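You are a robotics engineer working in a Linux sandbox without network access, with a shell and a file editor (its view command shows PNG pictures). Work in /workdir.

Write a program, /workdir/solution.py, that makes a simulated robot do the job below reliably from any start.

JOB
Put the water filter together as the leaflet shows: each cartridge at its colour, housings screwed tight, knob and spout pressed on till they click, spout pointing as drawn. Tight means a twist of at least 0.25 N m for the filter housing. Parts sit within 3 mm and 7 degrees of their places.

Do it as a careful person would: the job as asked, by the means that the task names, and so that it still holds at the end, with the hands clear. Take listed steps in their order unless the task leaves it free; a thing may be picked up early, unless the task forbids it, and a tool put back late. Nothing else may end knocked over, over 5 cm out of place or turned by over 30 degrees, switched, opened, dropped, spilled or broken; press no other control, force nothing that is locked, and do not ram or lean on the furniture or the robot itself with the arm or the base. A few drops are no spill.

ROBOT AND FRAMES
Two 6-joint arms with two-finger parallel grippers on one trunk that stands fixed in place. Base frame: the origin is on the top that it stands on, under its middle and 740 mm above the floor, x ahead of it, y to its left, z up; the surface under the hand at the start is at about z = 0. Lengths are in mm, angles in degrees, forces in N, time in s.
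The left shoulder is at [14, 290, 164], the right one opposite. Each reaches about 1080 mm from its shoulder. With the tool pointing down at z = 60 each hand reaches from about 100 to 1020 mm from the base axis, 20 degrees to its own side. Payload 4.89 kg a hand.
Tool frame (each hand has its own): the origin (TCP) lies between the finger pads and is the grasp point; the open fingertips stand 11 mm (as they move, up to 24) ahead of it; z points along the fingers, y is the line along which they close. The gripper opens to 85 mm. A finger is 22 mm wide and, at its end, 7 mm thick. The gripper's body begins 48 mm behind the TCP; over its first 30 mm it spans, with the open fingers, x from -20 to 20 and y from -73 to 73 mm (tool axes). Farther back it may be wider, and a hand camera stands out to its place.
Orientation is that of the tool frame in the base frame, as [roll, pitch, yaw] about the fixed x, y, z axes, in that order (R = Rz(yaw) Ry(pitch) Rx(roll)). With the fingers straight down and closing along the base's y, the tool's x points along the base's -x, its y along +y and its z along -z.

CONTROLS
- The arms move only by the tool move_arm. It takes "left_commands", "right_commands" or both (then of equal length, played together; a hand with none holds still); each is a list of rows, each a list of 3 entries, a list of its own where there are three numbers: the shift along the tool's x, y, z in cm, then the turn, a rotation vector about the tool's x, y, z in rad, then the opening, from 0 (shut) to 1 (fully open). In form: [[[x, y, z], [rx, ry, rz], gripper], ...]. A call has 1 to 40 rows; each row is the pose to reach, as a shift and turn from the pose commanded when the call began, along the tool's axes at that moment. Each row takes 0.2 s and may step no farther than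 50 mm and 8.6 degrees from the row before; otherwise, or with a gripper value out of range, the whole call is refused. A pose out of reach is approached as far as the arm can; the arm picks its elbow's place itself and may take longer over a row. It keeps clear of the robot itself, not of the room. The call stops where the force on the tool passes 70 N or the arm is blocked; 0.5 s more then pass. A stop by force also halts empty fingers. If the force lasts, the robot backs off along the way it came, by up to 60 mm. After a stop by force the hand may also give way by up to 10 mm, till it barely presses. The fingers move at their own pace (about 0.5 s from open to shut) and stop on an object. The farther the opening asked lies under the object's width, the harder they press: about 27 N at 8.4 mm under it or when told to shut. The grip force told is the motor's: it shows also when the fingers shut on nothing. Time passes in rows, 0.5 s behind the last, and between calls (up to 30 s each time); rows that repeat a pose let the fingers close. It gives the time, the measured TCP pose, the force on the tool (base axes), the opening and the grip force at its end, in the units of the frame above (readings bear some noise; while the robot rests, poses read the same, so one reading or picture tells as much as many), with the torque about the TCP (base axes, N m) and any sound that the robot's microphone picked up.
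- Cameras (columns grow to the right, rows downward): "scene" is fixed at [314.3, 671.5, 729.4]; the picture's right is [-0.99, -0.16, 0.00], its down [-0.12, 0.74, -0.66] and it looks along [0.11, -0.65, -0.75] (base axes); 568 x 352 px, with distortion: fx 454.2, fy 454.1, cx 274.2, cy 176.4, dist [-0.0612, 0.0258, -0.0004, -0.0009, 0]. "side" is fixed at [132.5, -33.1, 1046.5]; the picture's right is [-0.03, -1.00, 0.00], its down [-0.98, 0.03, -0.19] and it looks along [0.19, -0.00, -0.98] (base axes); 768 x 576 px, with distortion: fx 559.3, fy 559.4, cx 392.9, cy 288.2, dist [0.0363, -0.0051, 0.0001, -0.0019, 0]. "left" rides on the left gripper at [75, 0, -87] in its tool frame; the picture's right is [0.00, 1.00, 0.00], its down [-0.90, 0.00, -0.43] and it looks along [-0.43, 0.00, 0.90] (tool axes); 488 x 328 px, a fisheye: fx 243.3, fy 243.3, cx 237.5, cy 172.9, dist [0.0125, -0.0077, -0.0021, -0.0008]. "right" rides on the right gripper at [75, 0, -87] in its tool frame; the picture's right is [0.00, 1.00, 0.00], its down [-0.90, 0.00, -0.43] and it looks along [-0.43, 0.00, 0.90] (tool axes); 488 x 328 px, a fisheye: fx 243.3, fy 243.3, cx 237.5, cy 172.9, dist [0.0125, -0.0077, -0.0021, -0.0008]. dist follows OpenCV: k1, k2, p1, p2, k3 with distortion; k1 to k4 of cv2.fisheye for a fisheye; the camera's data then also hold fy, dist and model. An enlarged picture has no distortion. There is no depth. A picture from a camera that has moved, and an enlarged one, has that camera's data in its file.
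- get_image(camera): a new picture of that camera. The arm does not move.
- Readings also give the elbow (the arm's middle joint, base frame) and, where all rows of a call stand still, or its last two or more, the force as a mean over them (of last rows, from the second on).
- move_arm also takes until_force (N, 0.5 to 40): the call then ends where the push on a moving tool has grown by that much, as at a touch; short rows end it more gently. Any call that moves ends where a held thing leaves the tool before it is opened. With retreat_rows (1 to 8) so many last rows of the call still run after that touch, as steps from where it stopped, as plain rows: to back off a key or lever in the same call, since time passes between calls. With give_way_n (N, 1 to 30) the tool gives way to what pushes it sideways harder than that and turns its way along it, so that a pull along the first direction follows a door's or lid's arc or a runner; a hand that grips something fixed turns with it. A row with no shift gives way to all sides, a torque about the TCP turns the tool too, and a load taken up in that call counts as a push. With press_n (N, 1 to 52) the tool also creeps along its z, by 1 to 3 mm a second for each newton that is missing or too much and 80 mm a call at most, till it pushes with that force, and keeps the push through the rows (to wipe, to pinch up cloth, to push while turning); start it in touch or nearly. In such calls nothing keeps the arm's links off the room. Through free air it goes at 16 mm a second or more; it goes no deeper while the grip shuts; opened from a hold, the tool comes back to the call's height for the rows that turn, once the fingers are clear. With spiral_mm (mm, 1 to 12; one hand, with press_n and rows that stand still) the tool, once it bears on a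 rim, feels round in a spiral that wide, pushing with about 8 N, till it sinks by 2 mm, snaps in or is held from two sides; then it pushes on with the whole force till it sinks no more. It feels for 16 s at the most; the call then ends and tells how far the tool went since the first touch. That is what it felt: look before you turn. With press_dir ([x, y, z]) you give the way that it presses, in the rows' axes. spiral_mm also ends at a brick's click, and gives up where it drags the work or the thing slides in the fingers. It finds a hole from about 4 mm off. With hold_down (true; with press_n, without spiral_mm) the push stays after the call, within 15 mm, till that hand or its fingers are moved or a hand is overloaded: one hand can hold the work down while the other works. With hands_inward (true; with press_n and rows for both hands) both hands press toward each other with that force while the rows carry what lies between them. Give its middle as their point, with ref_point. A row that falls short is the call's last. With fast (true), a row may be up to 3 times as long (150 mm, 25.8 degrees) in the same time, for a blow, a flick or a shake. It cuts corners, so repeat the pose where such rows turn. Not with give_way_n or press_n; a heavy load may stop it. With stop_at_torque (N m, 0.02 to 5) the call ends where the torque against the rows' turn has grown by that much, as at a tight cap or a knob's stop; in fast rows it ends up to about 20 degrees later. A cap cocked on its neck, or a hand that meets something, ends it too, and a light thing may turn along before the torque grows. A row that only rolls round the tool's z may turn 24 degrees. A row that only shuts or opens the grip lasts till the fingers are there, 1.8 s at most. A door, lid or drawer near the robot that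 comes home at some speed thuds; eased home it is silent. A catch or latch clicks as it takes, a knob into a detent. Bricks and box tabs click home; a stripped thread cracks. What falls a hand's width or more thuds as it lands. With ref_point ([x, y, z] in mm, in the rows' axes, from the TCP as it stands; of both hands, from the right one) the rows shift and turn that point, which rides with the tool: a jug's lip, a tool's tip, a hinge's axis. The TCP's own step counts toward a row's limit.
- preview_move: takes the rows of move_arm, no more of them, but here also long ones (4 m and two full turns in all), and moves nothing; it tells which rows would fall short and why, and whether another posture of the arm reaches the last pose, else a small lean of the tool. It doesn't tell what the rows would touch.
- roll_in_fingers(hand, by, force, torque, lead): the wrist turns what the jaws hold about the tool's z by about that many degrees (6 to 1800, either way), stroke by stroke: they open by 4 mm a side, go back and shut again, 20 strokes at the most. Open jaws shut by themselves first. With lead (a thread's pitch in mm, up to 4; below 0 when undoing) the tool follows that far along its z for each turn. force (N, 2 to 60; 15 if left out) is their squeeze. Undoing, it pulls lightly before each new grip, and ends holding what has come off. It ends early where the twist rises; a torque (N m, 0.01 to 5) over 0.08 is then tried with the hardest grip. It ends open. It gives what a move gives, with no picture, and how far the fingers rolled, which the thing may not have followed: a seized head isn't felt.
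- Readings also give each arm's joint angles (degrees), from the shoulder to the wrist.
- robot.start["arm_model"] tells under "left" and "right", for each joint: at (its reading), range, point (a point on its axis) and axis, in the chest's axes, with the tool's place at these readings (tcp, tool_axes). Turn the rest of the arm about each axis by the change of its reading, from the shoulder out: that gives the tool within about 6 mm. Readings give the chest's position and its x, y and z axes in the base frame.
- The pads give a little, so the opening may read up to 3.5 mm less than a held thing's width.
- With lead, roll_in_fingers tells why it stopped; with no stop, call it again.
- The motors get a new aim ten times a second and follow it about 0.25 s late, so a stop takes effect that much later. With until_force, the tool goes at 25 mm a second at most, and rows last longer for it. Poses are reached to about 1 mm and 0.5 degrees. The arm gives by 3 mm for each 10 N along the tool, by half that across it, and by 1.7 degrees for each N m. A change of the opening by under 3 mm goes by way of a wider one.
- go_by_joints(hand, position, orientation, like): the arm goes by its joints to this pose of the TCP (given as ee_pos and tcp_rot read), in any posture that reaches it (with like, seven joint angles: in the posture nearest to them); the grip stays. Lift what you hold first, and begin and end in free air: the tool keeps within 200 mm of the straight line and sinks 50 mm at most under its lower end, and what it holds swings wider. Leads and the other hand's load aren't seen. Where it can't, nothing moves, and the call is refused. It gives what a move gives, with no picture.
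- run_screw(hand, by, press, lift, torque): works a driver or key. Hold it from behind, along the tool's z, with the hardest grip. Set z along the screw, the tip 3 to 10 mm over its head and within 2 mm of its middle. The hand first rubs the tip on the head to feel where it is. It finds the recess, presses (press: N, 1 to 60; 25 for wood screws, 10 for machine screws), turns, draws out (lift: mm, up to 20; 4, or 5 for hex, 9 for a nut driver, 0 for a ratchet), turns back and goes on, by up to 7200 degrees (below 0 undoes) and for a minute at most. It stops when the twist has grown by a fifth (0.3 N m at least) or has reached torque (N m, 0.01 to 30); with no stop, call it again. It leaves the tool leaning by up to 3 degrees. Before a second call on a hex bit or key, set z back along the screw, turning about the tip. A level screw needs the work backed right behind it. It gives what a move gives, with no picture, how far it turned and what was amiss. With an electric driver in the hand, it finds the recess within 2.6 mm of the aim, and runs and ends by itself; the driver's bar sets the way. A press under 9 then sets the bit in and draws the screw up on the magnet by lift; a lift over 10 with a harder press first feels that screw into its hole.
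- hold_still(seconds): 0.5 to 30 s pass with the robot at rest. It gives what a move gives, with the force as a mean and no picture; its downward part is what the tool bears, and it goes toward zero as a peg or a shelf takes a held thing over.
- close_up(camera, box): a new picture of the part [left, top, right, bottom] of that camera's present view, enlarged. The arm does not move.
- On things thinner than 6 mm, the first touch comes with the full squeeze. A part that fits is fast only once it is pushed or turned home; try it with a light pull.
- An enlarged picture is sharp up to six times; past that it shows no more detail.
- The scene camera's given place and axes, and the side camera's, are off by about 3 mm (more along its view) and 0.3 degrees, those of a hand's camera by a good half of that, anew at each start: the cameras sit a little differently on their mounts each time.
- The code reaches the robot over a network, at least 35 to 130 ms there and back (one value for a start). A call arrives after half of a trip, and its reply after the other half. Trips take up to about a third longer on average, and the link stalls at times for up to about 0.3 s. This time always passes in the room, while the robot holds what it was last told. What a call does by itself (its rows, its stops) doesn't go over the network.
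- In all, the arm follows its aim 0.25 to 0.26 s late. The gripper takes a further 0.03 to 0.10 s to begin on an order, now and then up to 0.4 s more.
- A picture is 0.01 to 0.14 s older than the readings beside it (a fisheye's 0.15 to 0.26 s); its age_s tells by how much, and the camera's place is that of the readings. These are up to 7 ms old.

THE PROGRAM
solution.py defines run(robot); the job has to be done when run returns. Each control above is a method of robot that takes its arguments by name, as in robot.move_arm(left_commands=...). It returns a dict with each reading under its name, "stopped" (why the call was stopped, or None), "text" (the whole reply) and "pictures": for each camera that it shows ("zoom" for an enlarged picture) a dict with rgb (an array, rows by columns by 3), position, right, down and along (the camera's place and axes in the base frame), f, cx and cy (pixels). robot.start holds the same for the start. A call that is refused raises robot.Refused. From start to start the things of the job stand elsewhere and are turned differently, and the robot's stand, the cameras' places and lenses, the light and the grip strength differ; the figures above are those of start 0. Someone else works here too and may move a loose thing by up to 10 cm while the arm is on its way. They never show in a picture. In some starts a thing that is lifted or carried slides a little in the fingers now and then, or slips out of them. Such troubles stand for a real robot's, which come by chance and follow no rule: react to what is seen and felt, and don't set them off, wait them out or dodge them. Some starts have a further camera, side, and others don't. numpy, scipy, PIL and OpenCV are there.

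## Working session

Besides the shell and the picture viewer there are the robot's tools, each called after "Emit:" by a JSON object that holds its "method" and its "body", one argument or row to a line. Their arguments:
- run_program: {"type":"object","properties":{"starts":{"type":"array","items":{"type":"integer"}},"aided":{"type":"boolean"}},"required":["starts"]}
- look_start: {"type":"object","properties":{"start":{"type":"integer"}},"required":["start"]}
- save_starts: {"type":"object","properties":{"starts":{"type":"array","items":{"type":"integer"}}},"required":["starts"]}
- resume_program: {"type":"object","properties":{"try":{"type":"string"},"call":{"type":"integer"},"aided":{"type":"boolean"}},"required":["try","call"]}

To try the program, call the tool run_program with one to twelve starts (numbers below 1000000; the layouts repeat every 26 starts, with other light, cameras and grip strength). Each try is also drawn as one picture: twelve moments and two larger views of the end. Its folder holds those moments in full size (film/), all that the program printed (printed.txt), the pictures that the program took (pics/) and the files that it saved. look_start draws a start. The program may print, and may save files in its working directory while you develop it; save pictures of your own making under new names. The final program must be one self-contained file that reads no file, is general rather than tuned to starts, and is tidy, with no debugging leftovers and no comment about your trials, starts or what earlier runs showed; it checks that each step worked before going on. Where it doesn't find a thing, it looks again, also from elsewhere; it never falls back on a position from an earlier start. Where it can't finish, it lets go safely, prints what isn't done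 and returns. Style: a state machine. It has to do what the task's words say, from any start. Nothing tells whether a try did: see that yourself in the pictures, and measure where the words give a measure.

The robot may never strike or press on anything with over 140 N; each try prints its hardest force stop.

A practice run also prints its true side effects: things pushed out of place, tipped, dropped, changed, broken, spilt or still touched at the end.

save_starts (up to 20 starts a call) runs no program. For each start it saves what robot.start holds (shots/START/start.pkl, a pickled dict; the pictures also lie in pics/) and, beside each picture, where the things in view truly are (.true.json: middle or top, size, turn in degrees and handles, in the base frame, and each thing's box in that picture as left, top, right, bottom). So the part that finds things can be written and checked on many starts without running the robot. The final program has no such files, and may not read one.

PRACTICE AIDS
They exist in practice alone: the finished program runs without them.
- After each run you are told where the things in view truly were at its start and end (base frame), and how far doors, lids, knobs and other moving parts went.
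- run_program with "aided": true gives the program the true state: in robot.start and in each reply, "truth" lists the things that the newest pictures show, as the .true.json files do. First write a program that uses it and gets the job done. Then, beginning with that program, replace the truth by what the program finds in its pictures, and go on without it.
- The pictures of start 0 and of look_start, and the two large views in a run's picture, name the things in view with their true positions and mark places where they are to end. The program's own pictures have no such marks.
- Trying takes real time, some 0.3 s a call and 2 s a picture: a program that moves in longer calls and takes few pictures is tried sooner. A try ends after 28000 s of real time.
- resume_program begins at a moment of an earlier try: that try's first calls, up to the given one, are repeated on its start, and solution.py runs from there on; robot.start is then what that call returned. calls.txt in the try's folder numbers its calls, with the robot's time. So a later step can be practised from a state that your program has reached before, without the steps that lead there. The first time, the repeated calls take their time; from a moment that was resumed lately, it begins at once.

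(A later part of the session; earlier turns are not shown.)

```bash
cd /workdir; cat src/e_scene.py src/f_arm.py
```

```text
class Scene:
    """What is known to stand on the table. The parts that are home count as pieces of the base."""

    def __init__(self):
        self.base = self.leaflet = self.board = self.holder = None
        self.bounds = Thing(UNSEEN, Pose())
        self.loose = []
        self.mirages = []   # what was taken for a part, but was not there at a closer look
        self.upset = False  # whether a part may have fallen over

    @property
    def things(self):
        fixed = (self.bounds, self.base, self.leaflet, self.board, self.holder)
        return [thing for thing in fixed if thing] + self.loose

    def others(self, thing):
        return [other for other in self.things if other is not thing]

    def parts(self, kind):
        return [part for part in self.loose if part.kind is kind]

    def mount(self, part, spot):
        """Make a part that is home a piece of the base."""
        self.loose.remove(part)
        seat = Pose((*spot, part.kind.seat))
        pieces = [Solid(seat @ solid.pose, solid.half) for solid in part.kind.solids]
        self.base.kind = Kind(BASE.name, self.base.kind.solids + pieces)

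    def find_stand(self, views, kind, known, in_front=()):
        """The base, the board or the holder: checked where it was, or else searched for."""
        others = self.loose + list(in_front)
        length, width, height = 2 * kind.solids[0].half

        def refined(view, pose, reach):
            return fit([view], Thing(kind, pose), vec(1, 1, 0, 0, 0, 100 / length) * reach / 2, reach, others)

        def best(fits):
            return max(fits, key=lambda found: found.support, default=Fit(None, None))

        found = best(refined(view, known.pose, 6) for view in views if known)
        if found.support < 0.55:
            avoided = [thing for thing in (self.base, self.board, self.holder, self.bounds)
                       if thing and thing is not known and thing.kind is not UNSEEN]
            fits = []
            for view in views:
                score, pose = find_plate(view, kind.colour, length, width, min(height, 27), range(-90, 90, 3),
                                         others=avoided)
                poses = [pose, pose @ upright((0, 0, 0), 180)]
                if known:
                    poses = [max(poses, key=lambda pose: pose.R[:, 0] @ known.pose.R[:, 0])]
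                fits += [refined(view, pose, 8) for pose in poses if score > 0.3]
            if best(fits).support > found.support + 0.1:
                found = best(fits)
        return Thing(kind, found.pose) if found.support > 0.35 else None

    def find_base(self, views, in_front=()):
        base = self.find_stand(views, self.base.kind if self.base else BASE, self.base, in_front)
        if base and not self.base:
            self.bounds = Thing(SURROUNDINGS, base.pose)
        self.base = base or self.base
        return base is not None

    def find_leaflet(self, views):
        yaws = heading(self.base.pose.R[:, 0]) + np.arange(-30, 31, 3)
        score, pose = max((find_plate(view, "white", 420, 0, 0, yaws, (1, 0, 0, 0), [self.base, self.bounds])
                           for view in views), key=lambda found: found[0])
        if score > 0.35:
            self.leaflet = Thing(LEAFLET, pose)

    def find_supports(self, views):
        self.board = self.find_stand(views, BOARD, self.board) or self.board
        self.holder = self.find_stand(views, HOLDER, self.holder) or self.holder

    def score(self, views, part, others):
        """How well a part matches the pictures in which it should be plain to see; None if there are none."""
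        scores = []
        for view in views:
            free, pixels = uncovered(view, part.kind, others), view.project(part.skin)
            if np.mean(view.shows(pixels) * sample(free, pixels[None])[0]) > 0.6:
                scores.append(match(view, part, free, 7)[0])
        return np.mean(scores) - 0.1 * part.is_lying if scores else None

    def search(self, views, kind, count, instead=None):
        """The likeliest parts of a kind that are not known yet, at most so many."""
        others = self.others(instead)
        guesses = []
        if kind is SPOUT and self.holder:
            foot = self.holder.pose.p + SPOUT_IN_HOLDER * UP
            guesses += [(views[0], Thing(SPOUT, upright(foot, yaw))) for yaw in range(0, 360, 6)]
        if kind is not SPOUT or self.upset:
            tilts = kind.tilts if self.upset else (0,)
            guesses += [(view, part) for view in views for part in find_parts(view, kind, others, tilts)]
        scored = [(self.score(views, part, others) or kind.least_score, view, part) for view, part in guesses
                  if not any(mirage.kind is kind and norm(mirage.middle - part.middle) < 15 for mirage in self.mirages)]
        found = []
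        for score, view, part in sorted(scored, key=lambda item: -item[0]):
            if len(found) < count and score >= kind.least_score and is_possible(view, part, found):
                found.append(Thing(kind, part.pose, is_doubtful=self.upset))
        return found

    def follow(self, views):
        """Keep up with the loose parts that have been moved."""
        for part in self.loose:
            others = self.others(part)
            score = self.score(views, part, others)
            if score is not None and score < part.kind.least_score:
                for found in self.search(views, part.kind, 1, instead=part):
                    is_near = self.upset or norm(found.pose.p - part.pose.p) < 130
                    if is_near and (self.score(views, found, others) or 0) > 1.4 * score:
                        part.pose, part.is_doubtful = found.pose, found.is_doubtful

    def complete(self, views, kinds):
        """Look for the parts that are wanted and not known; the black ones last, as they are easily mistaken."""
        for kind in sorted(dict.fromkeys(kinds), key=lambda kind: kind.colour == "black"):
            lacking = kinds.count(kind) - len(self.parts(kind))
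            if lacking > 0:
                self.loose += self.search(views, kind, lacking)
        return all(len(self.parts(kind)) >= kinds.count(kind) for kind in kinds)

    def likely_poses(self, part, view, tilts):
        """The ways of resting about its place that match a picture best, for a part that may have fallen."""
        kind, others = part.kind, self.others(part)
        free, place = uncovered(view, kind, others), (*part.middle[:2], resting_height(part.middle, others))
        found = [match(view, Thing(kind, posture.shifted(place)), free, 35) for posture in postures(kind, tilts)]
        return [thing.pose for _, thing in sorted(found, key=lambda item: -item[0])[:25]]

    def identify(self, part, view, zoom):
        """Find out how a part rests, be it askew on something else; tell whether it is there at all."""
        kind, others = part.kind, self.others(part)
        guesses = self.likely_poses(part, view, kind.tilts) + [part.pose]
        found = best_fit([zoom], kind, guesses, (4, 4, 0, 0, 0, 5), 5, others)
        if kind.leans:
            guesses = [found.pose] + self.likely_poses(part, view, kind.leans)
            askew = best_fit([zoom], kind, guesses, (4, 4, 5, 5, 5, 5), 5, others)
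            found = askew if askew.evidence > 1.3 * found.evidence else found
        return self.confirm(part, view, found)

    def measure(self, part, view, closer):
        """Find a part's place exactly, from a close view and its enlargement; tell whether it is there at all."""
        kind, others = part.kind, self.others(part)
        if kind is SPOUT and part.is_standing:
            is_in_holder = self.holder and self.holder.distance(part.pose.p[None])[0] < 0
            foot = self.holder.pose.p + SPOUT_IN_HOLDER * UP if is_in_holder else part.pose.p
            guesses = [upright(foot, heading(part.pose.R[:, 0]) + yaw) for yaw in (0, -5, 5, -10, 10)]
            found = best_fit([closer], kind, guesses, (1.5, 1.5, 0, 0, 0, 3), 4, others)
        else:
            found = best_fit([closer], kind, [part.pose], (4, 4, 0, 0, 0, 5 * part.is_lying), 8, others)
        return self.confirm(part, view, found)

    def confirm(self, part, view, found):
        """Take over a fit. If it is too poor, forget the part, and don't be taken in by it again."""
        seen = Thing(part.kind, found.pose)
        score = self.score([view], seen, self.others(part)) or 1
        leniency = 0.6 if seen.is_lying else 1
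        if found.support > 0.25 * leniency and score >= part.kind.least_score * leniency:
            part.pose = found.pose
            return True
        self.loose.remove(part)
        self.mirages.append(part)
        return False

    def room(self, points, part):
        """How far points are from all but this part. The robot counts as bigger than it is, as it is hard to work near."""
        robot = [MAST[0].distance(points) - 60] + [foot.distance(points) - 110 for foot in ARM_FEET]
        return np.min([thing.distance(points) for thing in self.others(part)] + robot, axis=0)

    def free_spots(self, part, radius):
        """Places on the table with this much room around them, the best first."""
        spots = self.base.pose(corners(np.arange(-360, 361, 40), np.arange(-300, 61, 40), [10]))
        room = self.room(spots, part) - radius
        order = np.argsort(norm(spots - part.middle) - 5 * np.minimum(room, 60))
        return [spots[i] * (1, 1, 0) for i in order if room[i] > 0 and spots[i, 0] > 100]

    def read_labels(self, view):
        """The cartridges in the order of the colours on the base's front."""
        patch = corners(np.linspace(-30, 30, 21), [0], (-6, -4, 4, 6))
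        pixels = [view.project((self.base.pose @ label.pose)(patch))[None] for label in LABELS]
        return max(permutations(CARTRIDGES), key=lambda kinds: sum(
            sample(view.shade(kind.colour), at).mean() for kind, at in zip(kinds, pixels)))


# ---------------------------------------------------------------------------------------------
# Moving the arms
# ---------------------------------------------------------------------------------------------

ROW_TIME, ROW_SHIFT, ROW_TURN, MOST_ROWS = 0.2, 44, 8, 40
PARKS = [vec(pan, -20, 60, 40, 90, 0) for pan in (45, 0, -45)]
TRAVEL_ROOM = vec(18, 28, 12, 20)   # to the things, the arm itself, the mast and the other arm
WORK_ROOM = vec(2, 18, 0, 10)
COMPLIANCE = vec(0.15, 0.15, 0.3)   # mm for each N


class Setback(Exception):
    """A step did not go as it should."""


class Rig:
    """The robot, its latest readings, what it has heard, and the scene around it."""

    def __init__(self, robot):
        self.robot, self.reply = robot, robot.start
        self.sounds = []
        self.scene = Scene()
        self.arms = [Arm(self, side) for side in ("left", "right")]

    def call(self, control, **arguments):
        reply = getattr(self.robot, control)(**arguments)
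        if "left_ee_pos" in reply:
            self.reply = reply
        for heard in re.findall(r"^heard: (.*)", reply["text"], re.MULTILINE):
            self.sounds += re.findall(r"snap|click|pop", heard)
        return reply


class Arm:
    def __init__(self, rig, side):
        self.rig, self.side = rig, side
        self.kinematics = Kinematics(side, rig.reply["arm_model"][side]["point"][0])
        self.aim, self.opening = self.pose, FULL_GAP    # as commanded
        self.load = None    # the held thing, with its pose in the tool frame
        self.mount, self.cast, self.is_calibrated = CAMERA, None, False
        picture = rig.reply["pictures"].get(side) or rig.call("get_image", camera=side)["pictures"][side]
        self.camera_offset = tool_of(picture).p - self.pose.p

    def reading(self, name):
        return np.array(self.rig.reply[f"{self.side}_{name}"], float)

    @property
    def other(self):
        return next(arm for arm in self.rig.arms if arm is not self)

    @property
    def pose(self):
        return Pose(self.reading("ee_pos"), Rotation.from_euler("xyz", self.reading("tcp_rot"), True).as_matrix())

    @property
    def joints(self):
        return self.kinematics.joints(self.pose)

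    @property
    def gap(self):
        return float(self.reading("finger_gap"))

    @property
    def held(self):
        """The load where it is in the room, as a list of one thing or none."""
        return [Thing(self.load.kind, self.pose @ self.load.pose)] if self.load else []

    def look(self, box=None):
        """A picture from the hand camera, or an enlarged part of it."""
        if box:
            picture = self.rig.call("close_up", camera=self.side, box=box)["pictures"]["zoom"]
        else:
            picture = self.rig.call("get_image", camera=self.side)["pictures"][self.side]
        links = [np.c_[centres[0], radii] for arm in self.rig.arms
                 for name, (centres, radii) in arm.spheres(arm.joints).items() if name != "heel"]
        tool = tool_of(picture).shifted(-self.camera_offset)
        view = View(picture, tool, self.mount, np.concatenate([MAST_SPHERES, *links]), self.cast)
        self.cast = view.cast
        return view

    def zoom(self, view, points):
        """An enlarged picture of the part of a view that shows these points."""
        pixels = view.project(points)
        middle, half = (pixels.min(axis=0) + pixels.max(axis=0)) / 2, np.ptp(pixels, axis=0).max() / 2 + 25
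        middle = np.clip(middle, 40, view.size - 40)
        return self.look(np.clip([middle - half, middle + half], 0, view.size).round().astype(int).ravel().tolist())

    def closer(self, view, part, solids=slice(None)):
        """A picture that is good enough to measure a part in: chrome needs an enlarged one."""
        if part.kind.colour != "chrome":
            return view
        return self.zoom(view, part.pose(np.concatenate([solid.hull for solid in part.kind.solids[solids]])))

    def find_load(self, view):
        """See how the held part sits in the fingers, where it may have slid or swung; tell whether it shows."""
        load, down = self.load, -self.pose.R[2]
        step = min(np.degrees(6 / norm(load.pose.p)), 8)
        swings = sorted(np.r_[-np.arange(step, 18, step), np.arange(0, 18, step)], key=abs)
        guesses = [Pose(slide * down, turn(Y, swing)) @ load.pose for slide in (0, 6, 12, 18, 26) for swing in swings]
        view = self.closer(view, self.held[0], slice(3))
        found = best_fit([view], load.kind, guesses, (2, 0.5, 2, 0.5, 2, 0), 5, held=True)
        if found.support > 0.3:
            load.pose = found.pose
        return found.support > 0.3

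    def spheres(self, qs, gap=None, load=None):
        hand = hand_spheres(self.gap if gap is None else gap)
        if load:
            hand = np.r_[hand, np.c_[load.skin, np.zeros(len(load.skin))]]
        return self.kinematics.spheres(qs, hand)

    def room(self, qs, gap=None, load=None, ignore=(), other=None):
        """For rows of joint angles: the distances that TRAVEL_ROOM lists."""
        links = self.spheres(qs, gap, load)
        centres, radii = (np.concatenate(items, axis=axis) for items, axis in zip(zip(*links.values()), (1, 0)))
        moving = slice(len(links["shoulder"][1]), None)
        distances = [thing.distance(centres[:, moving]) for thing in self.rig.scene.things if thing not in ignore]
        to_things = (np.min([centres[:, moving, 2] + WORK_ROOM[0], *distances], axis=0) - radii[moving]).min(axis=1)
        to_itself = np.min([sphere_gap(links[a], links[b]) for a in ("hand", "wrist")
                            for b in ("shoulder", "upper arm")], axis=0)
        to_mast = np.min([(solid.distance(centres) - radii).min(axis=1) for solid in MAST], axis=0)
        others = self.other.spheres(self.other.joints if other is None else other).values()
        to_other = np.min([sphere_gap((centres, radii), group) for group in others], axis=0)
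        return np.stack([to_things, to_itself, to_mast, to_other], axis=1)

    def rows(self, poses):
        rows, twist = [], np.zeros(3)
        for step in (self.aim.inverse() @ pose for pose in poses):
            short = turn_vector(step.R)
            twist = min((short + laps * 2 * np.pi * unit(short) for laps in (0, -1, 1)), key=lambda v: norm(v - twist))
            rows.append([(step.p / 10).tolist(), twist.tolist(), self.opening / FULL_GAP])
        return {f"{self.side}_commands": rows}

    def track(self, expected=None):
        """Keep up with the commanded pose, from which rows count and which the readings show only roughly."""
        felt = self.pose.shifted(-self.reading("ft_force") * COMPLIANCE)
        if expected is None or norm(felt.p - expected.p) > 8:
            self.aim = felt
        else:
            self.aim = between(expected, felt, 0.3 / max(norm(felt.p - expected.p) / 1.5, 1))

    def play(self, poses, **options):
        """Run one call of rows through the poses."""
        reply = self.rig.call("move_arm", **self.rows(poses), **options)
        fell_short, is_lost = "out of reach" in reply["text"], "left the tool" in reply["text"]
        self.track(None if fell_short or reply["stopped"] or "press_n" in options else poses[-1])
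        if self.load and (is_lost or self.gap < self.load.kind.width - 5):
            name, self.load = self.load.kind.name, None
            self.rig.scene.upset = True
            raise Setback(f"the {name} slipped out of the fingers")
        if fell_short and norm(self.pose.p - poses[-1].p) > 6 or reply["stopped"] and not options and not is_lost:
            raise Setback(f"the {self.side} arm did not get to its goal: {reply['stopped'] or 'out of reach'}")
        return reply

    def glide(self, goal, speed=150, rest=0, **options):
        """Move in a straight line, then stand still for some rows."""
        count = max(norm(goal.p - self.aim.p) / (speed * ROW_TIME), turn_angle(self.aim.R.T @ goal.R) / ROW_TURN, 1)
        shares = np.linspace(0, 1, min(int(np.ceil(count)), MOST_ROWS - rest) + 1)[1:]
        return self.play([between(self.aim, goal, share) for share in shares] + rest * [goal], **options)

    def set_fingers(self, opening):
        self.opening = float(np.clip(opening, 0, FULL_GAP))
        return self.play([self.aim])

    def feel_to(self, goal, speed, force):
        """Move slowly in a straight line; tell whether the tool met something on the way."""
        return bool(self.glide(goal, speed, until_force=force)["stopped"])

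    def press(self, force, **options):
        """Push straight down."""
        self.play(8 * [self.aim], press_n=force, press_dir=(-self.aim.R[2]).tolist(), **options)

    def relax(self):
        """Give way until the tool no longer pushes on anything."""
        if norm(self.reading("ft_force")) > 4:
            self.glide(self.pose)

    def line(self, a, b):
        """Rows of joint angles that lead from a to b in steps that the arm accepts."""
        qs = np.linspace(a, b, 31)
        tcp, axes = self.kinematics.chain(qs)[3:]
        twists = Rotation.from_matrix(axes[:-1].transpose(0, 2, 1) @ axes[1:]).magnitude()
        effort = np.max([norm(np.diff(tcp, axis=0)) / ROW_SHIFT, np.degrees(twists) / ROW_TURN,
                         np.abs(np.diff(qs, axis=0)).max(axis=1) / (1.5 * ROW_TURN)], axis=0)
        spent = np.r_[0, np.cumsum(effort + 1e-6)]
        shares = np.interp(np.linspace(0, spent[-1], int(np.ceil(spent[-1])) + 1), spent, np.linspace(0, 1, 31))
        return a + shares[1:, None] * (b - a)

    def is_clear(self, qs, gap):
        """Whether a path keeps its distance; near and above its ends it may be as close as these are."""
        qs = np.r_[qs[:1], np.stack([(qs[:-1] + qs[1:]) / 2, qs[1:]], axis=1).reshape(-1, 6)]
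        room = self.room(qs, gap, self.load)
        way = np.r_[0, np.cumsum(norm(np.diff(self.kinematics.chain(qs)[3][:, :2], axis=0)))][:, None]
        near_ends = np.minimum(room[0] - 5 + 0.1 * way, room[-1] - 1.5 + 0.1 * (way[-1] - way))
        return np.all(room >= np.minimum(TRAVEL_ROOM, near_ends))

    def routes(self, target):
        """Clear paths to these joint angles, the shortest first."""
        kinematics, start = self.kinematics, self.joints
        gap = max(self.gap, self.opening)

        def above(q):
            raised = (kinematics.reach(kinematics.poses(q)[0].raised(height)) for height in range(40, 241, 40))
            stops = list(takewhile(lambda stop: stop is not None, raised))
            return [stops[:count] for count in (0, 1, 3, 6) if count <= len(stops)]

        def through(stops):
            stops = [start, *stops, target]
            return np.concatenate([[start]] + [self.line(a, b) for a, b in zip(stops, stops[1:])])

        rises, drops = above(start), above(target)
        detours = [np.r_[pan, lift, elbow, lift + elbow, 90, (start[5] + target[5]) / 2]
                   for pan in (start[0], (start[0] + target[0]) / 2, target[0], 10)
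                   for lift, elbow in ((-20, 100), (10, 65), (-20, 60))]
        for middles in ([[]], [[q] for q in detours]):
            paths = [through(rise + middle + drop[::-1]) for rise, middle, drop in product(rises, middles, drops)]
            yield from (path for path in sorted(paths, key=len) if self.is_clear(path, gap))

    def accepts(self, poses):
        """Whether the robot itself finds these poses within its reach."""
        picked = np.unique(np.linspace(0, len(poses) - 1, MOST_ROWS).round().astype(int))
        try:
            reply = self.rig.call("preview_move", **self.rows([poses[i] for i in picked]))
        except self.rig.robot.Refused:
            return False
        return "fall short" not in reply["text"]

    def travel(self, goal, then=()):
        """Go round all that is in the way to a pose, if the poses in `then` can be reached from it."""
        target = self.kinematics.reach(goal)
        if target is None:
            return False
        for path in islice(self.routes(target), 3):
            poses = self.kinematics.poses(path[1:])
            if self.accepts(poses + list(then)):
                self.follow(poses)
                return True
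        return False

    def follow(self, poses):
        while poses:
            count = len(list(takewhile(lambda pose: turn_angle(self.aim.R.T @ pose.R) < 165, poses[:MOST_ROWS - 2])))
            leg, poses = poses[:count], poses[count:]
            self.play([between(self.aim, leg[0], 0.5)] + leg + leg[-1:])

    def is_parked(self):
        return any(np.abs(self.joints - park).max() < 5 for park in PARKS)

    def park(self):
        if not self.is_parked() and not any(self.travel(pose) for pose in self.kinematics.poses(PARKS)):
            raise Setback(f"the {self.side} arm finds no way to its resting place")
```

```bash
cd /workdir; cat src/g_plan.py
```

```text
# ---------------------------------------------------------------------------------------------
# Choosing a grasp
# ---------------------------------------------------------------------------------------------

HOVER = 60          # the tool looks from this far above its work
FINGER_PLAY = 18    # by this much the fingers open wider than a part
SQUEEZE = 9
SHOVE = 60          # a part that no grasp reaches is pushed this far


class Goal(Enum):
    """Where a part is taken: to its seat, or to a free spot of the table from which it can be taken better."""
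    SEAT = auto()
    UPRIGHT = auto()
    ON_SIDE = auto()


@dataclass
class Grasp:
    arm: Arm
    part: Thing
    hold: Pose      # the tool in the part's frame
    goal: Goal
    cost: float
    setbacks: int = 0

    @property
    def tool(self):
        return self.part.pose @ self.hold


def slant(tool):
    return 180 - tool.tilt


def holds(part, lean, goal):
    """The ways to hold a part with the tool this far off its axis, each from the deepest to the shallowest.

    A part is held by its top, unless it is to lie on its side: then by its foot, or anywhere if it lies already.
    """
    kind = part.kind
    pinch, depth, yaws = kind.pinch, kind.depth, range(0, 360, 180 if kind is SPOUT else 15)
    if kind is SPOUT and part.is_lying:
        pinch, depth, yaws = LYING_SPOUT_PINCH, LYING_SPOUT_DEPTH, (90, 270)
    ends = [Pose(), kind.reversal] if part.is_lying else [kind.reversal]
    pinches = [pinch, kind.height / 2 * UP] if part.is_lying and goal is Goal.ON_SIDE else [pinch]
    for end, point, yaw, sign in product(ends if goal is Goal.ON_SIDE else [Pose()], pinches, yaws, {1, -1} if lean else {1}):
        tool = end @ tool_pose(point, yaw, sign * lean)
        yield [tool @ Pose((0, 0, share * depth - fingertip(kind.width))) for share in (1, 0.75, 0.5, 0.33)]


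def effort(arm, tool, width, part=None, slack=0, play=FINGER_PLAY):
    """How awkward it is to hold a part of this width at a tool pose and above it; infinite where it can't be done."""
    qs = [arm.kinematics.reach(tool.raised(height)) for height in (0, HOVER / 3, HOVER)]
    if any(q is None for q in qs):
        return np.inf
    spare = np.concatenate([arm.room(qs, gap, ignore=[part], other=PARKS[0]) - WORK_ROOM
                            for gap in {width, width + play}])
    if spare.min() < -slack:
        return np.inf
    cramped = np.maximum(14 - spare.min(axis=1), 0).mean()
    return slant(tool) + 2 * cramped + 0.1 * max(abs(qs[0][5]) - 120, 0)


def placings(arm, part, hold, goal, seat, slack=0):
    """The part's poses at its goal that this hold allows, each with its cost, the best first."""
    kind, found = part.kind, []
    if goal is Goal.SEAT:
        hand = hand_spheres(kind.width)
        lift = 3.5 - min((hold(hand[:, :3])[:, 2] - hand[:, 3]).min(), 0)
        for yaw in range(0, 360, 360 if kind is SPOUT else 15):
            pose = seat @ upright((0, 0, 0), yaw)
            tool = (pose @ hold).raised(lift)
            view_across = tool.R[:, 0] @ seat.R[:, 1]
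            cost = effort(arm, tool, kind.width, part, slack)
            found.append((cost + 8 * (1 - abs(view_across)) + 4 * view_across, pose))
    else:
        posture = kind.resting(turn(Y, 90 * (goal is Goal.ON_SIDE)) @ turn(UP, -heading(hold.axis)))
        radius = (kind.height if goal is Goal.ON_SIDE else kind.width) / 2 + 25
        for rank, spot in enumerate(arm.rig.scene.free_spots(part, radius)[:30]):
            poses = [upright(spot, yaw) @ posture for yaw in range(0, 360, 30)]
            found += [(effort(arm, pose @ hold, kind.width, part, slack) + rank, pose) for pose in poses]
            if sum(cost < np.inf for cost, _ in found) >= 12:
                break
    return sorted((item for item in found if item[0] < np.inf), key=lambda item: item[0])


def grasps(rig, parts, lean, goal, seat, failed):
    """The best grasps on these parts from which they can be taken to the goal. Those that have failed come last."""
    found = []
    for arm, part in product(rig.arms, parts):
        kind, placing_costs = part.kind, {}
        for depths in holds(part, lean, goal):
            tool = part.pose @ depths[0]
            if slant(tool) > 62 or abs(tool.R[2, 1]) > 0.55 or arm.kinematics.reach(tool) is None:
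                continue
            costs = (effort(arm, part.pose @ hold, kind.width, part) + 10 * i for i, hold in enumerate(depths))
            cost, hold = next(((cost, hold) for cost, hold in zip(costs, depths) if cost < np.inf), (np.inf, None))
            if hold is None:
                continue
            alike = tuple(np.r_[hold.R[0 if kind is SPOUT else 2:].ravel(), hold.p[2] / 100].round(2))
            if alike not in placing_costs:
                options = placings(arm, part, hold, goal, seat)
                placing_costs[alike] = options[0][0] if options else np.inf
            turning = np.abs(arm.kinematics.joints(tool) - arm.joints).max()
            cost += placing_costs[alike] + 0.03 * turning + 6 * (not arm.other.is_parked())
            cost += 0.01 * norm(tool.p - seat.p) + 0.03 * norm(tool.p - arm.kinematics.base)
            cost += 30 * abs(tool.R[2, 1]) + 30 * sum(is_close(tool, other) for other in failed)
            if kind is SPOUT and hold.R[0, 0] > 0.5:
                cost += 25  # the gooseneck would hide the plug from the camera
            if cost < np.inf:
                found.append(Grasp(arm, part, hold, goal, cost))
    return sorted(found, key=lambda grasp: grasp.cost)[:8]


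def tactics(part):
    """The goals and leans with which to try to take a part, in the order of choice."""
    if part.kind is SPOUT:
        return [(Goal.SEAT, lean) for lean in ((60, 75, 45, 90) if part.is_lying else (0, 15, 30, 45))]
    if part.is_standing:
        by_table = [(Goal.UPRIGHT, lean) for lean in (0, 30, 45, 60)]
        return [(Goal.SEAT, 0), (Goal.SEAT, 15), *by_table, (Goal.SEAT, 30)]
    by_top = [(Goal.UPRIGHT, lean) for lean in (60, 70, 45, 90, 30) if part.is_lying]
    return by_top + [(Goal.ON_SIDE, lean) for lean in ((90, 70, 45) if part.is_lying else (45, 60, 35))]


def shoves(rig, part):
    """Arms, with the poses between which their shut fingers can push a part to more room, the best first."""
    obstacles = rig.scene.others(part) + MAST + ARM_FEET

    def room(shift):
        return np.minimum(rig.scene.room(part.skin + shift, part), 40).mean()

    def is_open(shift):
        return all(thing.distance(part.skin + shift).min() > min(thing.distance(part.skin).min(), 0) - 4
                   for thing in obstacles)

    def gain(way):
        """The room that is won for each push, where it may take several."""
        pushes = takewhile(lambda count: is_open(count * way), (0.2, 0.5, 1, 2, 3, 4))
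        return max([(room(count * way) - room(0)) / count for count in pushes if count >= 1], default=0)

    ways = circle(SHOVE, 0, 24) @ turn(UP, heading(part.pose.axis)).T
    for way in sorted((way for way in ways if gain(way) > 0), key=gain, reverse=True):
        for lean, height in product((0, 25, -25, 50, -50), (0.5, 0.15, 0.85)):
            behind = part.pose(height * part.kind.height * UP) - np.linspace(0, 2, 71)[:, None] * way
            tips = behind[np.argmax(part.distance(behind) > 16)] - part.kind.width / 4 * UP
            for arm, yaw in product(sorted(rig.arms, key=lambda arm: norm(arm.kinematics.base - tips)), range(0, 360, 30)):
                start = tool_pose(tips, yaw, lean) @ Pose((0, 0, -fingertip(0)))
                end = start.shifted(way * (1 + 10 / SHOVE))
                if effort(arm, start, 0, play=0) + effort(arm, end, 0, part, play=0) < np.inf:
                    yield arm, start, end


def outlooks(rig, part, faces):
    """Arms and tool poses from which a face of a part is in plain view, the best first.

    Each face is given as a pose whose z points into it.
    """
    found = []
    for face, yaw, lean, distance in product(faces, range(0, 360, 30), (-20, 0, 20), (170, 240, 330)):
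        tool = tool_pose((0, 0, 0), yaw, lean)
        camera = tool @ CAMERA
        eye, facing = face.p - distance * camera.axis, face.axis @ camera.axis
        if facing > 0.55 and not any(thing.hides(eye, face.p[None] + 10 * UP, 5)[0] for thing in rig.scene.others(part)):
            tool = tool.shifted(eye - camera.p)
            found += [(distance - 300 * facing + 0.1 * norm(tool.p - arm.pose.p) + 0.1 * norm(tool.p - arm.kinematics.base),
                       arm, tool) for arm in rig.arms]
    return ((arm, tool) for _, arm, tool in sorted(found, key=lambda item: item[0])
            if effort(arm, tool, FULL_GAP, slack=-10, play=0) < np.inf)
```

```bash
cd /workdir; cat src/h_job.py
```

```text
# ---------------------------------------------------------------------------------------------
# The job
# ---------------------------------------------------------------------------------------------

# From where the table is searched: which hand, its place, its yaw and its lean.
OUTLOOKS = [(0, (385, 240, 430), 0, -15), (1, (385, -140, 430), 0, -15),
            (0, (250, 150, 400), 0, -20), (1, (270, -200, 400), 0, -20),
            (0, (430, 260, 350), 0, 0), (1, (430, -160, 350), 0, 0),
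            (0, (350, 80, 400), -90, -10), (1, (350, -20, 400), 90, -10)]
# From where a camera's mount is measured, over the base; the last place faces the labels.
MOUNT_VIEWS = [((-40, 0, 175), 0), ((40, 0, 175), 180), ((0, -100, 190), 90)]
MOUNT_ZOOM = [158, 40, 318, 200]
PITCH, TIGHT = 3, 0.4
MOST_SETBACKS = 12


class State(Enum):
    SURVEY = auto()
    CALIBRATE = auto()
    CHOOSE = auto()
    INSPECT = auto()
    SHOVE = auto()
    AIM = auto()
    GRASP = auto()
    CARRY = auto()
    SET_DOWN = auto()
    ALIGN = auto()
    INSERT = auto()
    SCREW = auto()
    CLICK = auto()
    RELEASE = auto()
    CHECK = auto()
    RECOVER = auto()
    FINISH = auto()
    END = auto()


@dataclass(eq=False)
class Step:
    kind: Kind
    spot: tuple
    setbacks: int = 0
    first_sound: int = 0        # the sounds from this one on belong to the step
    is_tight: bool = False


class Job:
    """The state machine. Each state is a method that returns the next state or raises a Setback."""

    def __init__(self, robot):
        self.rig = Rig(robot)
        self.scene = self.rig.scene
        self.steps = self.leaflet_steps(CARTRIDGES)
        self.arm, self.grip = self.rig.arms[0], None
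        self.failed = []    # the tool poses of grasps that came to nothing

    @staticmethod
    def leaflet_steps(cartridges):
        return ([Step(SEAL, neck) for neck in NECKS] + [Step(*pair) for pair in zip(cartridges, NECKS)]
                + [Step(HOUSING, neck) for neck in NECKS] + [Step(KNOB, STEM), Step(SPOUT, SOCKET)])

    def run(self):
        state = State.SURVEY
        while state is not State.END:
            try:
                state = getattr(self, state.name.lower())()
            except (Setback, self.rig.robot.Refused) as trouble:
                print(f"{state.name.lower()}: {trouble}")
                if state is State.FINISH:
                    break
                self.step.setbacks += 1
                state = State.RECOVER
            if state is not State.END and self.steps and self.step.setbacks > MOST_SETBACKS:
                state = State.FINISH
        for step in self.steps:
            print(f"Not done: the {step.kind.name} at {step.spot} on the base.")
        if not self.steps:
            print("The water filter is assembled.")

    @property
    def step(self):
        return self.steps[0]

    @property
    def seat(self):
        return self.scene.base.pose @ Pose((*self.step.spot, self.step.kind.seat))

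    @property
    def foot(self):
        """The height of the held part's foot."""
        return self.arm.held[0].pose.p[2]

    @property
    def passing_height(self):
        """At which the part's foot is safely above all that stands on its seat."""
        return 16 + max(solid.hull[:, 2].max() for solid in self.scene.base.kind.solids
                        if norm(solid.pose.p[:2] - self.step.spot) < 5)

    @property
    def has_clicked(self):
        sounds = self.rig.sounds[self.step.first_sound:]
        return bool(sounds) and sounds[-1] != "pop"

    def over_seat(self, height):
        """The tool pose that has the held part upright over its seat, with its foot at this height."""
        held = self.arm.held[0].pose
        axes = self.seat.R if self.step.kind is SPOUT else turn_onto(held.axis, UP) @ held.R
        return Pose((*self.seat.p[:2], height), axes) @ self.arm.load.pose.inverse()

    def is_on_seat(self, part):
        return part.kind is self.step.kind and norm((part.pose.p - self.seat.p)[:2]) < 4 and part.pose.tilt < 7

    def is_home(self, part):
        error = part.pose.p - self.seat.p
        if part.kind is SPOUT and abs(wrap(heading(part.pose.R[:, 0]) - heading(self.seat.R[:, 0]))) > 6:
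            return False
        is_fast = {HOUSING: self.step.is_tight, KNOB: self.has_clicked, SPOUT: self.has_clicked}.get(part.kind, True)
        return self.is_on_seat(part) and error[2] < 4.5 and is_fast

    def find_on_seat(self, views):
        """Whether the pictures show the step's part on its seat, at any height; if so, the scene learns of it."""
        kind = self.step.kind
        self.scene.loose = [part for part in self.scene.loose if not self.is_on_seat(part)]
        guesses = [self.seat.raised(rise) for rise in np.arange(0, kind.entry - kind.seat + 3, 4)]
        best = max((best_fit([view], kind, guesses, (1, 1, 2, 1, 1, 3 * (kind is SPOUT)), 4, self.scene.things)
                    for view in views), key=lambda found: found.evidence)
        part = Thing(kind, best.pose)
        if best.support < 0.25 or not self.is_on_seat(part):
            return False
        self.scene.loose.append(part)
        return True

    def look_at(self, part, faces):
        """A picture from where one of these faces of a part is in plain view; None if no camera gets there."""
        for self.arm, tool in islice(outlooks(self.rig, part, faces), 12):
            self.arm.other.park()
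            self.arm.opening = FULL_GAP
            if self.arm.travel(tool):
                return self.arm.look()
        return None

    def let_go(self):
        arm = self.arm
        arm.relax()
        arm.load = None
        arm.set_fingers(self.step.kind.width + FINGER_PLAY)
        arm.glide(arm.aim.raised(HOVER), speed=80, rest=1)

    # -- the states --

    def survey(self):
        """Look over the table, from more and more places, until all that is needed has been seen."""
        scene, views = self.scene, []
        needed = [step.kind for step in self.steps[bool(self.arm.load):]]
        for index, (hand, point, yaw, lean) in enumerate(OUTLOOKS):
            arm = self.rig.arms[hand]
            arm.other.park()
            if arm.load or not arm.travel(tool_pose(point, yaw, lean)):
                continue
            views.append(arm.look())
            if index == 0 or not scene.find_base(views):
                continue
            scene.find_leaflet(views)
            scene.find_supports(views)
            scene.follow(views)
            if arm.is_calibrated and not self.arm.load:
                self.find_on_seat(views)
            if scene.complete(views, needed) and scene.leaflet:
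                break
        if not scene.leaflet:
            raise Setback("the base and its leaflet are not to be seen")
        if not all(arm.is_calibrated for arm in self.rig.arms):
            return State.CALIBRATE
        return State.CARRY if self.arm.load else State.CHOOSE

    def calibrate(self):
        """Measure how each camera sits on its hand, with the base as the gauge, and read the labels."""
        scene = self.scene
        for arm in sorted(self.rig.arms, key=Arm.is_parked):
            if arm.is_calibrated:
                continue
            arm.other.park()
            views = []
            for point, yaw in MOUNT_VIEWS:
                tool = scene.base.pose @ tool_pose(point, yaw)
                if any(arm.travel(tool.raised(height)) for height in (0, 50)):
                    views += [arm.look(MOUNT_ZOOM), arm.look()]
            if len(views) < 4:
                raise Setback(f"the {arm.side} camera gets no good view of the base")
            scene.find_base(views[-1:])
            found = fit(views, scene.base, (3, 3, 0, 0, 0, 1), 8, scene.loose, mount_spread=(2, 2, 2, 0.2, 0.2, 0.2))
            if found.support < 0.45:
                raise Setback(f"the {arm.side} camera's pictures of the base don't agree")
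            scene.base.pose, arm.mount, views[-1].mount, arm.is_calibrated = found.pose, found.mount, found.mount, True
            self.steps = self.leaflet_steps(scene.read_labels(views[-1]))
            scene.follow(views[-1:])
        return State.CHOOSE

    def choose(self):
        """Pick a part for the step, an arm and a grasp, and go to above it."""
        kind = self.step.kind
        parts = self.scene.parts(kind)
        seated = [part for part in parts if self.is_on_seat(part)]
        if seated and self.is_home(seated[0]):
            self.scene.mount(seated[0], self.steps.pop(0).spot)
            if self.steps:
                self.step.first_sound = len(self.rig.sounds)
            return State.CHOOSE if self.steps else State.FINISH
        if not parts:
            self.scene.mirages.clear()
            raise Setback(f"no {kind.name} is to be seen")
        if not seated and any(part.is_doubtful for part in parts):
            return State.INSPECT
        standing = [part for part in parts if part.is_standing]
        for group in [seated] if seated else [[part] for part in parts if part not in standing] + [standing]:
            for goal, lean in tactics(group[0])[:1 if seated else None] if group else ():
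                for self.grip in grasps(self.rig, group, lean, goal, self.seat, self.failed):
                    self.arm = self.grip.arm
                    self.arm.other.park()
                    self.arm.opening = min(kind.width + FINGER_PLAY, FULL_GAP)
                    if self.arm.travel(self.grip.tool.raised(HOVER), then=[self.grip.tool]):
                        return State.AIM
        if seated:
            raise Setback(f"no hand can reach the {kind.name}")
        return State.SHOVE

    def inspect(self):
        """Look at a part that may have fallen: how it rests, and which of its ends has the hole."""
        scene, kind = self.scene, self.step.kind
        part = next(part for part in scene.parts(kind) if part.is_doubtful)
        part.is_doubtful = False
        view = self.look_at(part, [Pose(part.middle, TOOL_DOWN)])
        if view:
            around = part.middle + circle(kind.height / 2 + 10, 0)
            if not scene.identify(part, view, self.arm.zoom(view, np.r_[around, part.skin])):
                raise Setback(f"the {kind.name} is not where it seemed to be")
        if kind is KNOB or kind in CARTRIDGES:
            if part.is_lying:
                view = self.look_at(part, [part.pose, part.reversed_pose])
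            if view:
                part.pose = min(part.pose, part.reversed_pose, key=lambda end: norm(end.p - view.pose.p))
                zoom = self.arm.zoom(view, part.pose(circle(kind.width / 2, 0)))
                end = fit([zoom], part, (2, 2, 0, 0, 0, 0), 4, scene.others(part)).pose
                part.pose = part.pose if has_hole(zoom, end, kind.width / 2) else part.reversed_pose
        return State.CHOOSE

    def shove(self):
        """Push a part that no grasp reaches away from what hems it in."""
        kind = self.step.kind
        for part in self.scene.parts(kind):
            part.is_doubtful = self.scene.upset = True
            fresh = (shove for shove in shoves(self.rig, part) if not any(is_close(shove[1], p) for p in self.failed))
            for self.arm, start, end in islice(fresh, 10 * (not part.is_standing)):
                self.arm.other.park()
                self.arm.opening = 0
                if self.arm.travel(start.raised(HOVER), then=[start, end, end.raised(HOVER)]):
                    self.failed.append(start)
                    self.scene.loose.remove(part)
                    if not self.arm.feel_to(start, speed=25, force=4):
                        self.arm.feel_to(end, speed=20, force=4)
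                    self.arm.glide(self.arm.aim.raised(HOVER), speed=40)
                    self.step.setbacks += 0.5
                    return State.SURVEY
        raise Setback(f"no hand can reach the {kind.name}")

    def aim(self):
        """Look at the part from close by, and find its place exactly."""
        scene, part, expected = self.scene, self.grip.part, self.grip.tool
        view = self.arm.look()
        if part.kind is SEAL:
            scene.board = scene.find_stand([view], BOARD, scene.board) or scene.board
        if part.kind is SPOUT:
            scene.holder = scene.find_stand([view], HOLDER, scene.holder) or scene.holder
        scene.follow([view])
        if is_close(self.grip.tool, expected) and not part.is_doubtful:
            if not scene.measure(part, view, self.arm.closer(view, part)):
                raise Setback(f"the {part.kind.name} is not where it was seen")
            tool = self.grip.tool
            is_free = effort(self.arm, tool, part.kind.width, part, slack=2) < np.inf
            if is_close(tool, expected) and is_free and self.arm.accepts([tool]):
                return State.GRASP
        self.step.setbacks += 0.25
        return State.CHOOSE

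    def grasp(self):
        arm, part, tool = self.arm, self.grip.part, self.grip.tool
        arm.glide(tool.raised(HOVER * 0.8), speed=80)
        if arm.feel_to(tool, speed=25, force=4):
            raise Setback(f"the fingers met something on their way to the {part.kind.name}")
        arm.set_fingers(part.kind.width - SQUEEZE)
        self.scene.loose.remove(part)
        if abs(arm.gap - part.kind.width) > 4:
            self.scene.upset = True
            raise Setback(f"the fingers did not close on the {part.kind.name}")
        held = arm.pose.inverse() @ part.pose
        arm.load = Thing(part.kind, held.shifted(-held(self.grip.hold.p)[1] * Y))
        if self.is_on_seat(part) and self.foot < part.kind.entry and part.kind in (HOUSING, KNOB, SPOUT):
            return State.SCREW if part.kind is HOUSING else State.CLICK
        arm.glide(arm.aim.raised(HOVER * 0.8), speed=60)
        return State.CARRY

    def carry(self):
        arm, goal, hold = self.arm, self.grip.goal, self.arm.load.pose.inverse()
        arm.other.park()
        poses = [pose for _, pose in placings(arm, self.grip.part, hold, goal, self.seat, slack=3)[:8]]
        for pose in poses + [self.grip.part.pose] * (goal is not Goal.SEAT):
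            tool, rise = pose @ hold, self.passing_height - pose.p[2] if goal is Goal.SEAT else HOVER
            if arm.travel(tool.raised(rise), then=[tool, tool.raised(HOVER)]):
                return State.ALIGN if goal is Goal.SEAT else State.SET_DOWN
        raise Setback(f"there is no way to take the {self.step.kind.name} along")

    def set_down(self):
        """Lower the part onto what is under it, and leave it there."""
        arm = self.arm
        arm.feel_to(arm.aim.raised(-HOVER - 10), speed=12, force=3)
        self.scene.loose.append(Thing(arm.load.kind, arm.held[0].pose, is_doubtful=True))
        self.scene.upset = True
        self.step.setbacks += 0.5
        self.let_go()
        return State.CHOOSE

    def align(self):
        """See the held part and the base in one picture, and bring the part over its seat."""
        arm = self.arm
        for _ in range(4):
            view = arm.look()
            if not arm.find_load(view):
                raise Setback(f"the {self.step.kind.name} is not to be made out in the fingers")
            if not self.scene.find_base([view], arm.held):
                raise Setback("the base is not where it was")
            goal = self.over_seat(self.passing_height)
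            off = norm((goal.p - arm.pose.p)[:2]) + turn_angle(goal.R.T @ arm.pose.R)
            if off > 25:
                self.step.setbacks += 0.25
                return State.CARRY
            if off < 3:
                break
            arm.glide(goal, speed=60)
        return State.INSERT

    def insert(self):
        arm, kind = self.arm, self.step.kind
        arm.glide(self.over_seat(self.passing_height - 6), speed=60)
        if kind is HOUSING and arm.feel_to(self.over_seat(kind.entry + 10), speed=25, force=3):
            raise Setback("the housing does not pass over the cartridge")
        if kind is SEAL:
            arm.feel_to(self.over_seat(kind.entry + 6), speed=25, force=3)
        arm.feel_to(self.over_seat(kind.seat - 4), speed=10, force=3)
        if kind is HOUSING:
            is_coaxial = arm.load.pose.tilt > 178.5 and norm(arm.load.pose(kind.pinch)[:2]) < 1.5
            return State.SCREW if is_coaxial else State.RELEASE
        if self.foot > kind.entry - 6:
            arm.press(max(kind.push, 8), spiral_mm=4)
        if self.foot > kind.entry - 6:
            raise Setback(f"the {kind.name} does not find its seat")
        return State.CLICK if kind in (KNOB, SPOUT) else State.RELEASE

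    def screw(self):
        arm = self.arm
        arm.press(HOUSING.push)
        arm.relax()
        arm.load = None
        for _ in range(3):
            reply = self.rig.call("roll_in_fingers", hand=arm.side, by=1500, force=20, torque=TIGHT, lead=PITCH)
            if reply["stopped"]:
                break
        arm.opening = arm.gap
        arm.track()
        self.step.is_tight = "torque asked for" in reply["text"]
        return State.RELEASE

    def click(self):
        for share in (1, 1.3):
            if not self.has_clicked:
                self.arm.press(share * self.step.kind.push)
        return State.RELEASE

    def release(self):
        self.let_go()
        return State.CHECK

    def check(self):
        view = self.arm.look()
        if not self.scene.find_base([view], [Thing(self.step.kind, self.seat)]):
            raise Setback("the base is not where it was")
        if not self.find_on_seat([self.arm.closer(view, Thing(self.step.kind, self.seat))]):
            raise Setback(f"the {self.step.kind.name} is not to be seen on its seat")
        if not self.is_home(self.scene.loose[-1]):
            self.step.setbacks += 1
        return State.CHOOSE

    def recover(self):
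        """Draw the hand clear, with its load if it still has it, and look afresh."""
        arm = self.arm
        if not arm.load and arm.opening < self.step.kind.width + 5:
            arm.set_fingers(self.step.kind.width + FINGER_PLAY)
        if arm.pose.p[2] < 260 and arm.accepts([arm.aim.raised(HOVER)]):
            arm.glide(arm.aim.raised(HOVER), speed=60)
        if self.grip:
            self.failed.append(self.grip.tool)
            self.grip.setbacks += 1
        if not arm.load or self.grip.setbacks % 3 == 2:
            return State.SURVEY
        if self.grip.setbacks % 3 == 0 and self.grip.goal is Goal.SEAT and self.step.kind is not SPOUT:
            self.grip.goal = Goal.UPRIGHT
        return State.CARRY

    def finish(self):
        """Put back what is still held, and take the hands clear."""
        arm = self.arm
        if arm.load:
            arm.travel((self.grip.part.pose @ arm.load.pose.inverse()).raised(HOVER))
            self.set_down()
        arm.park()
        arm.other.park()
        return State.END


def run(robot):
    Job(robot).run()
```

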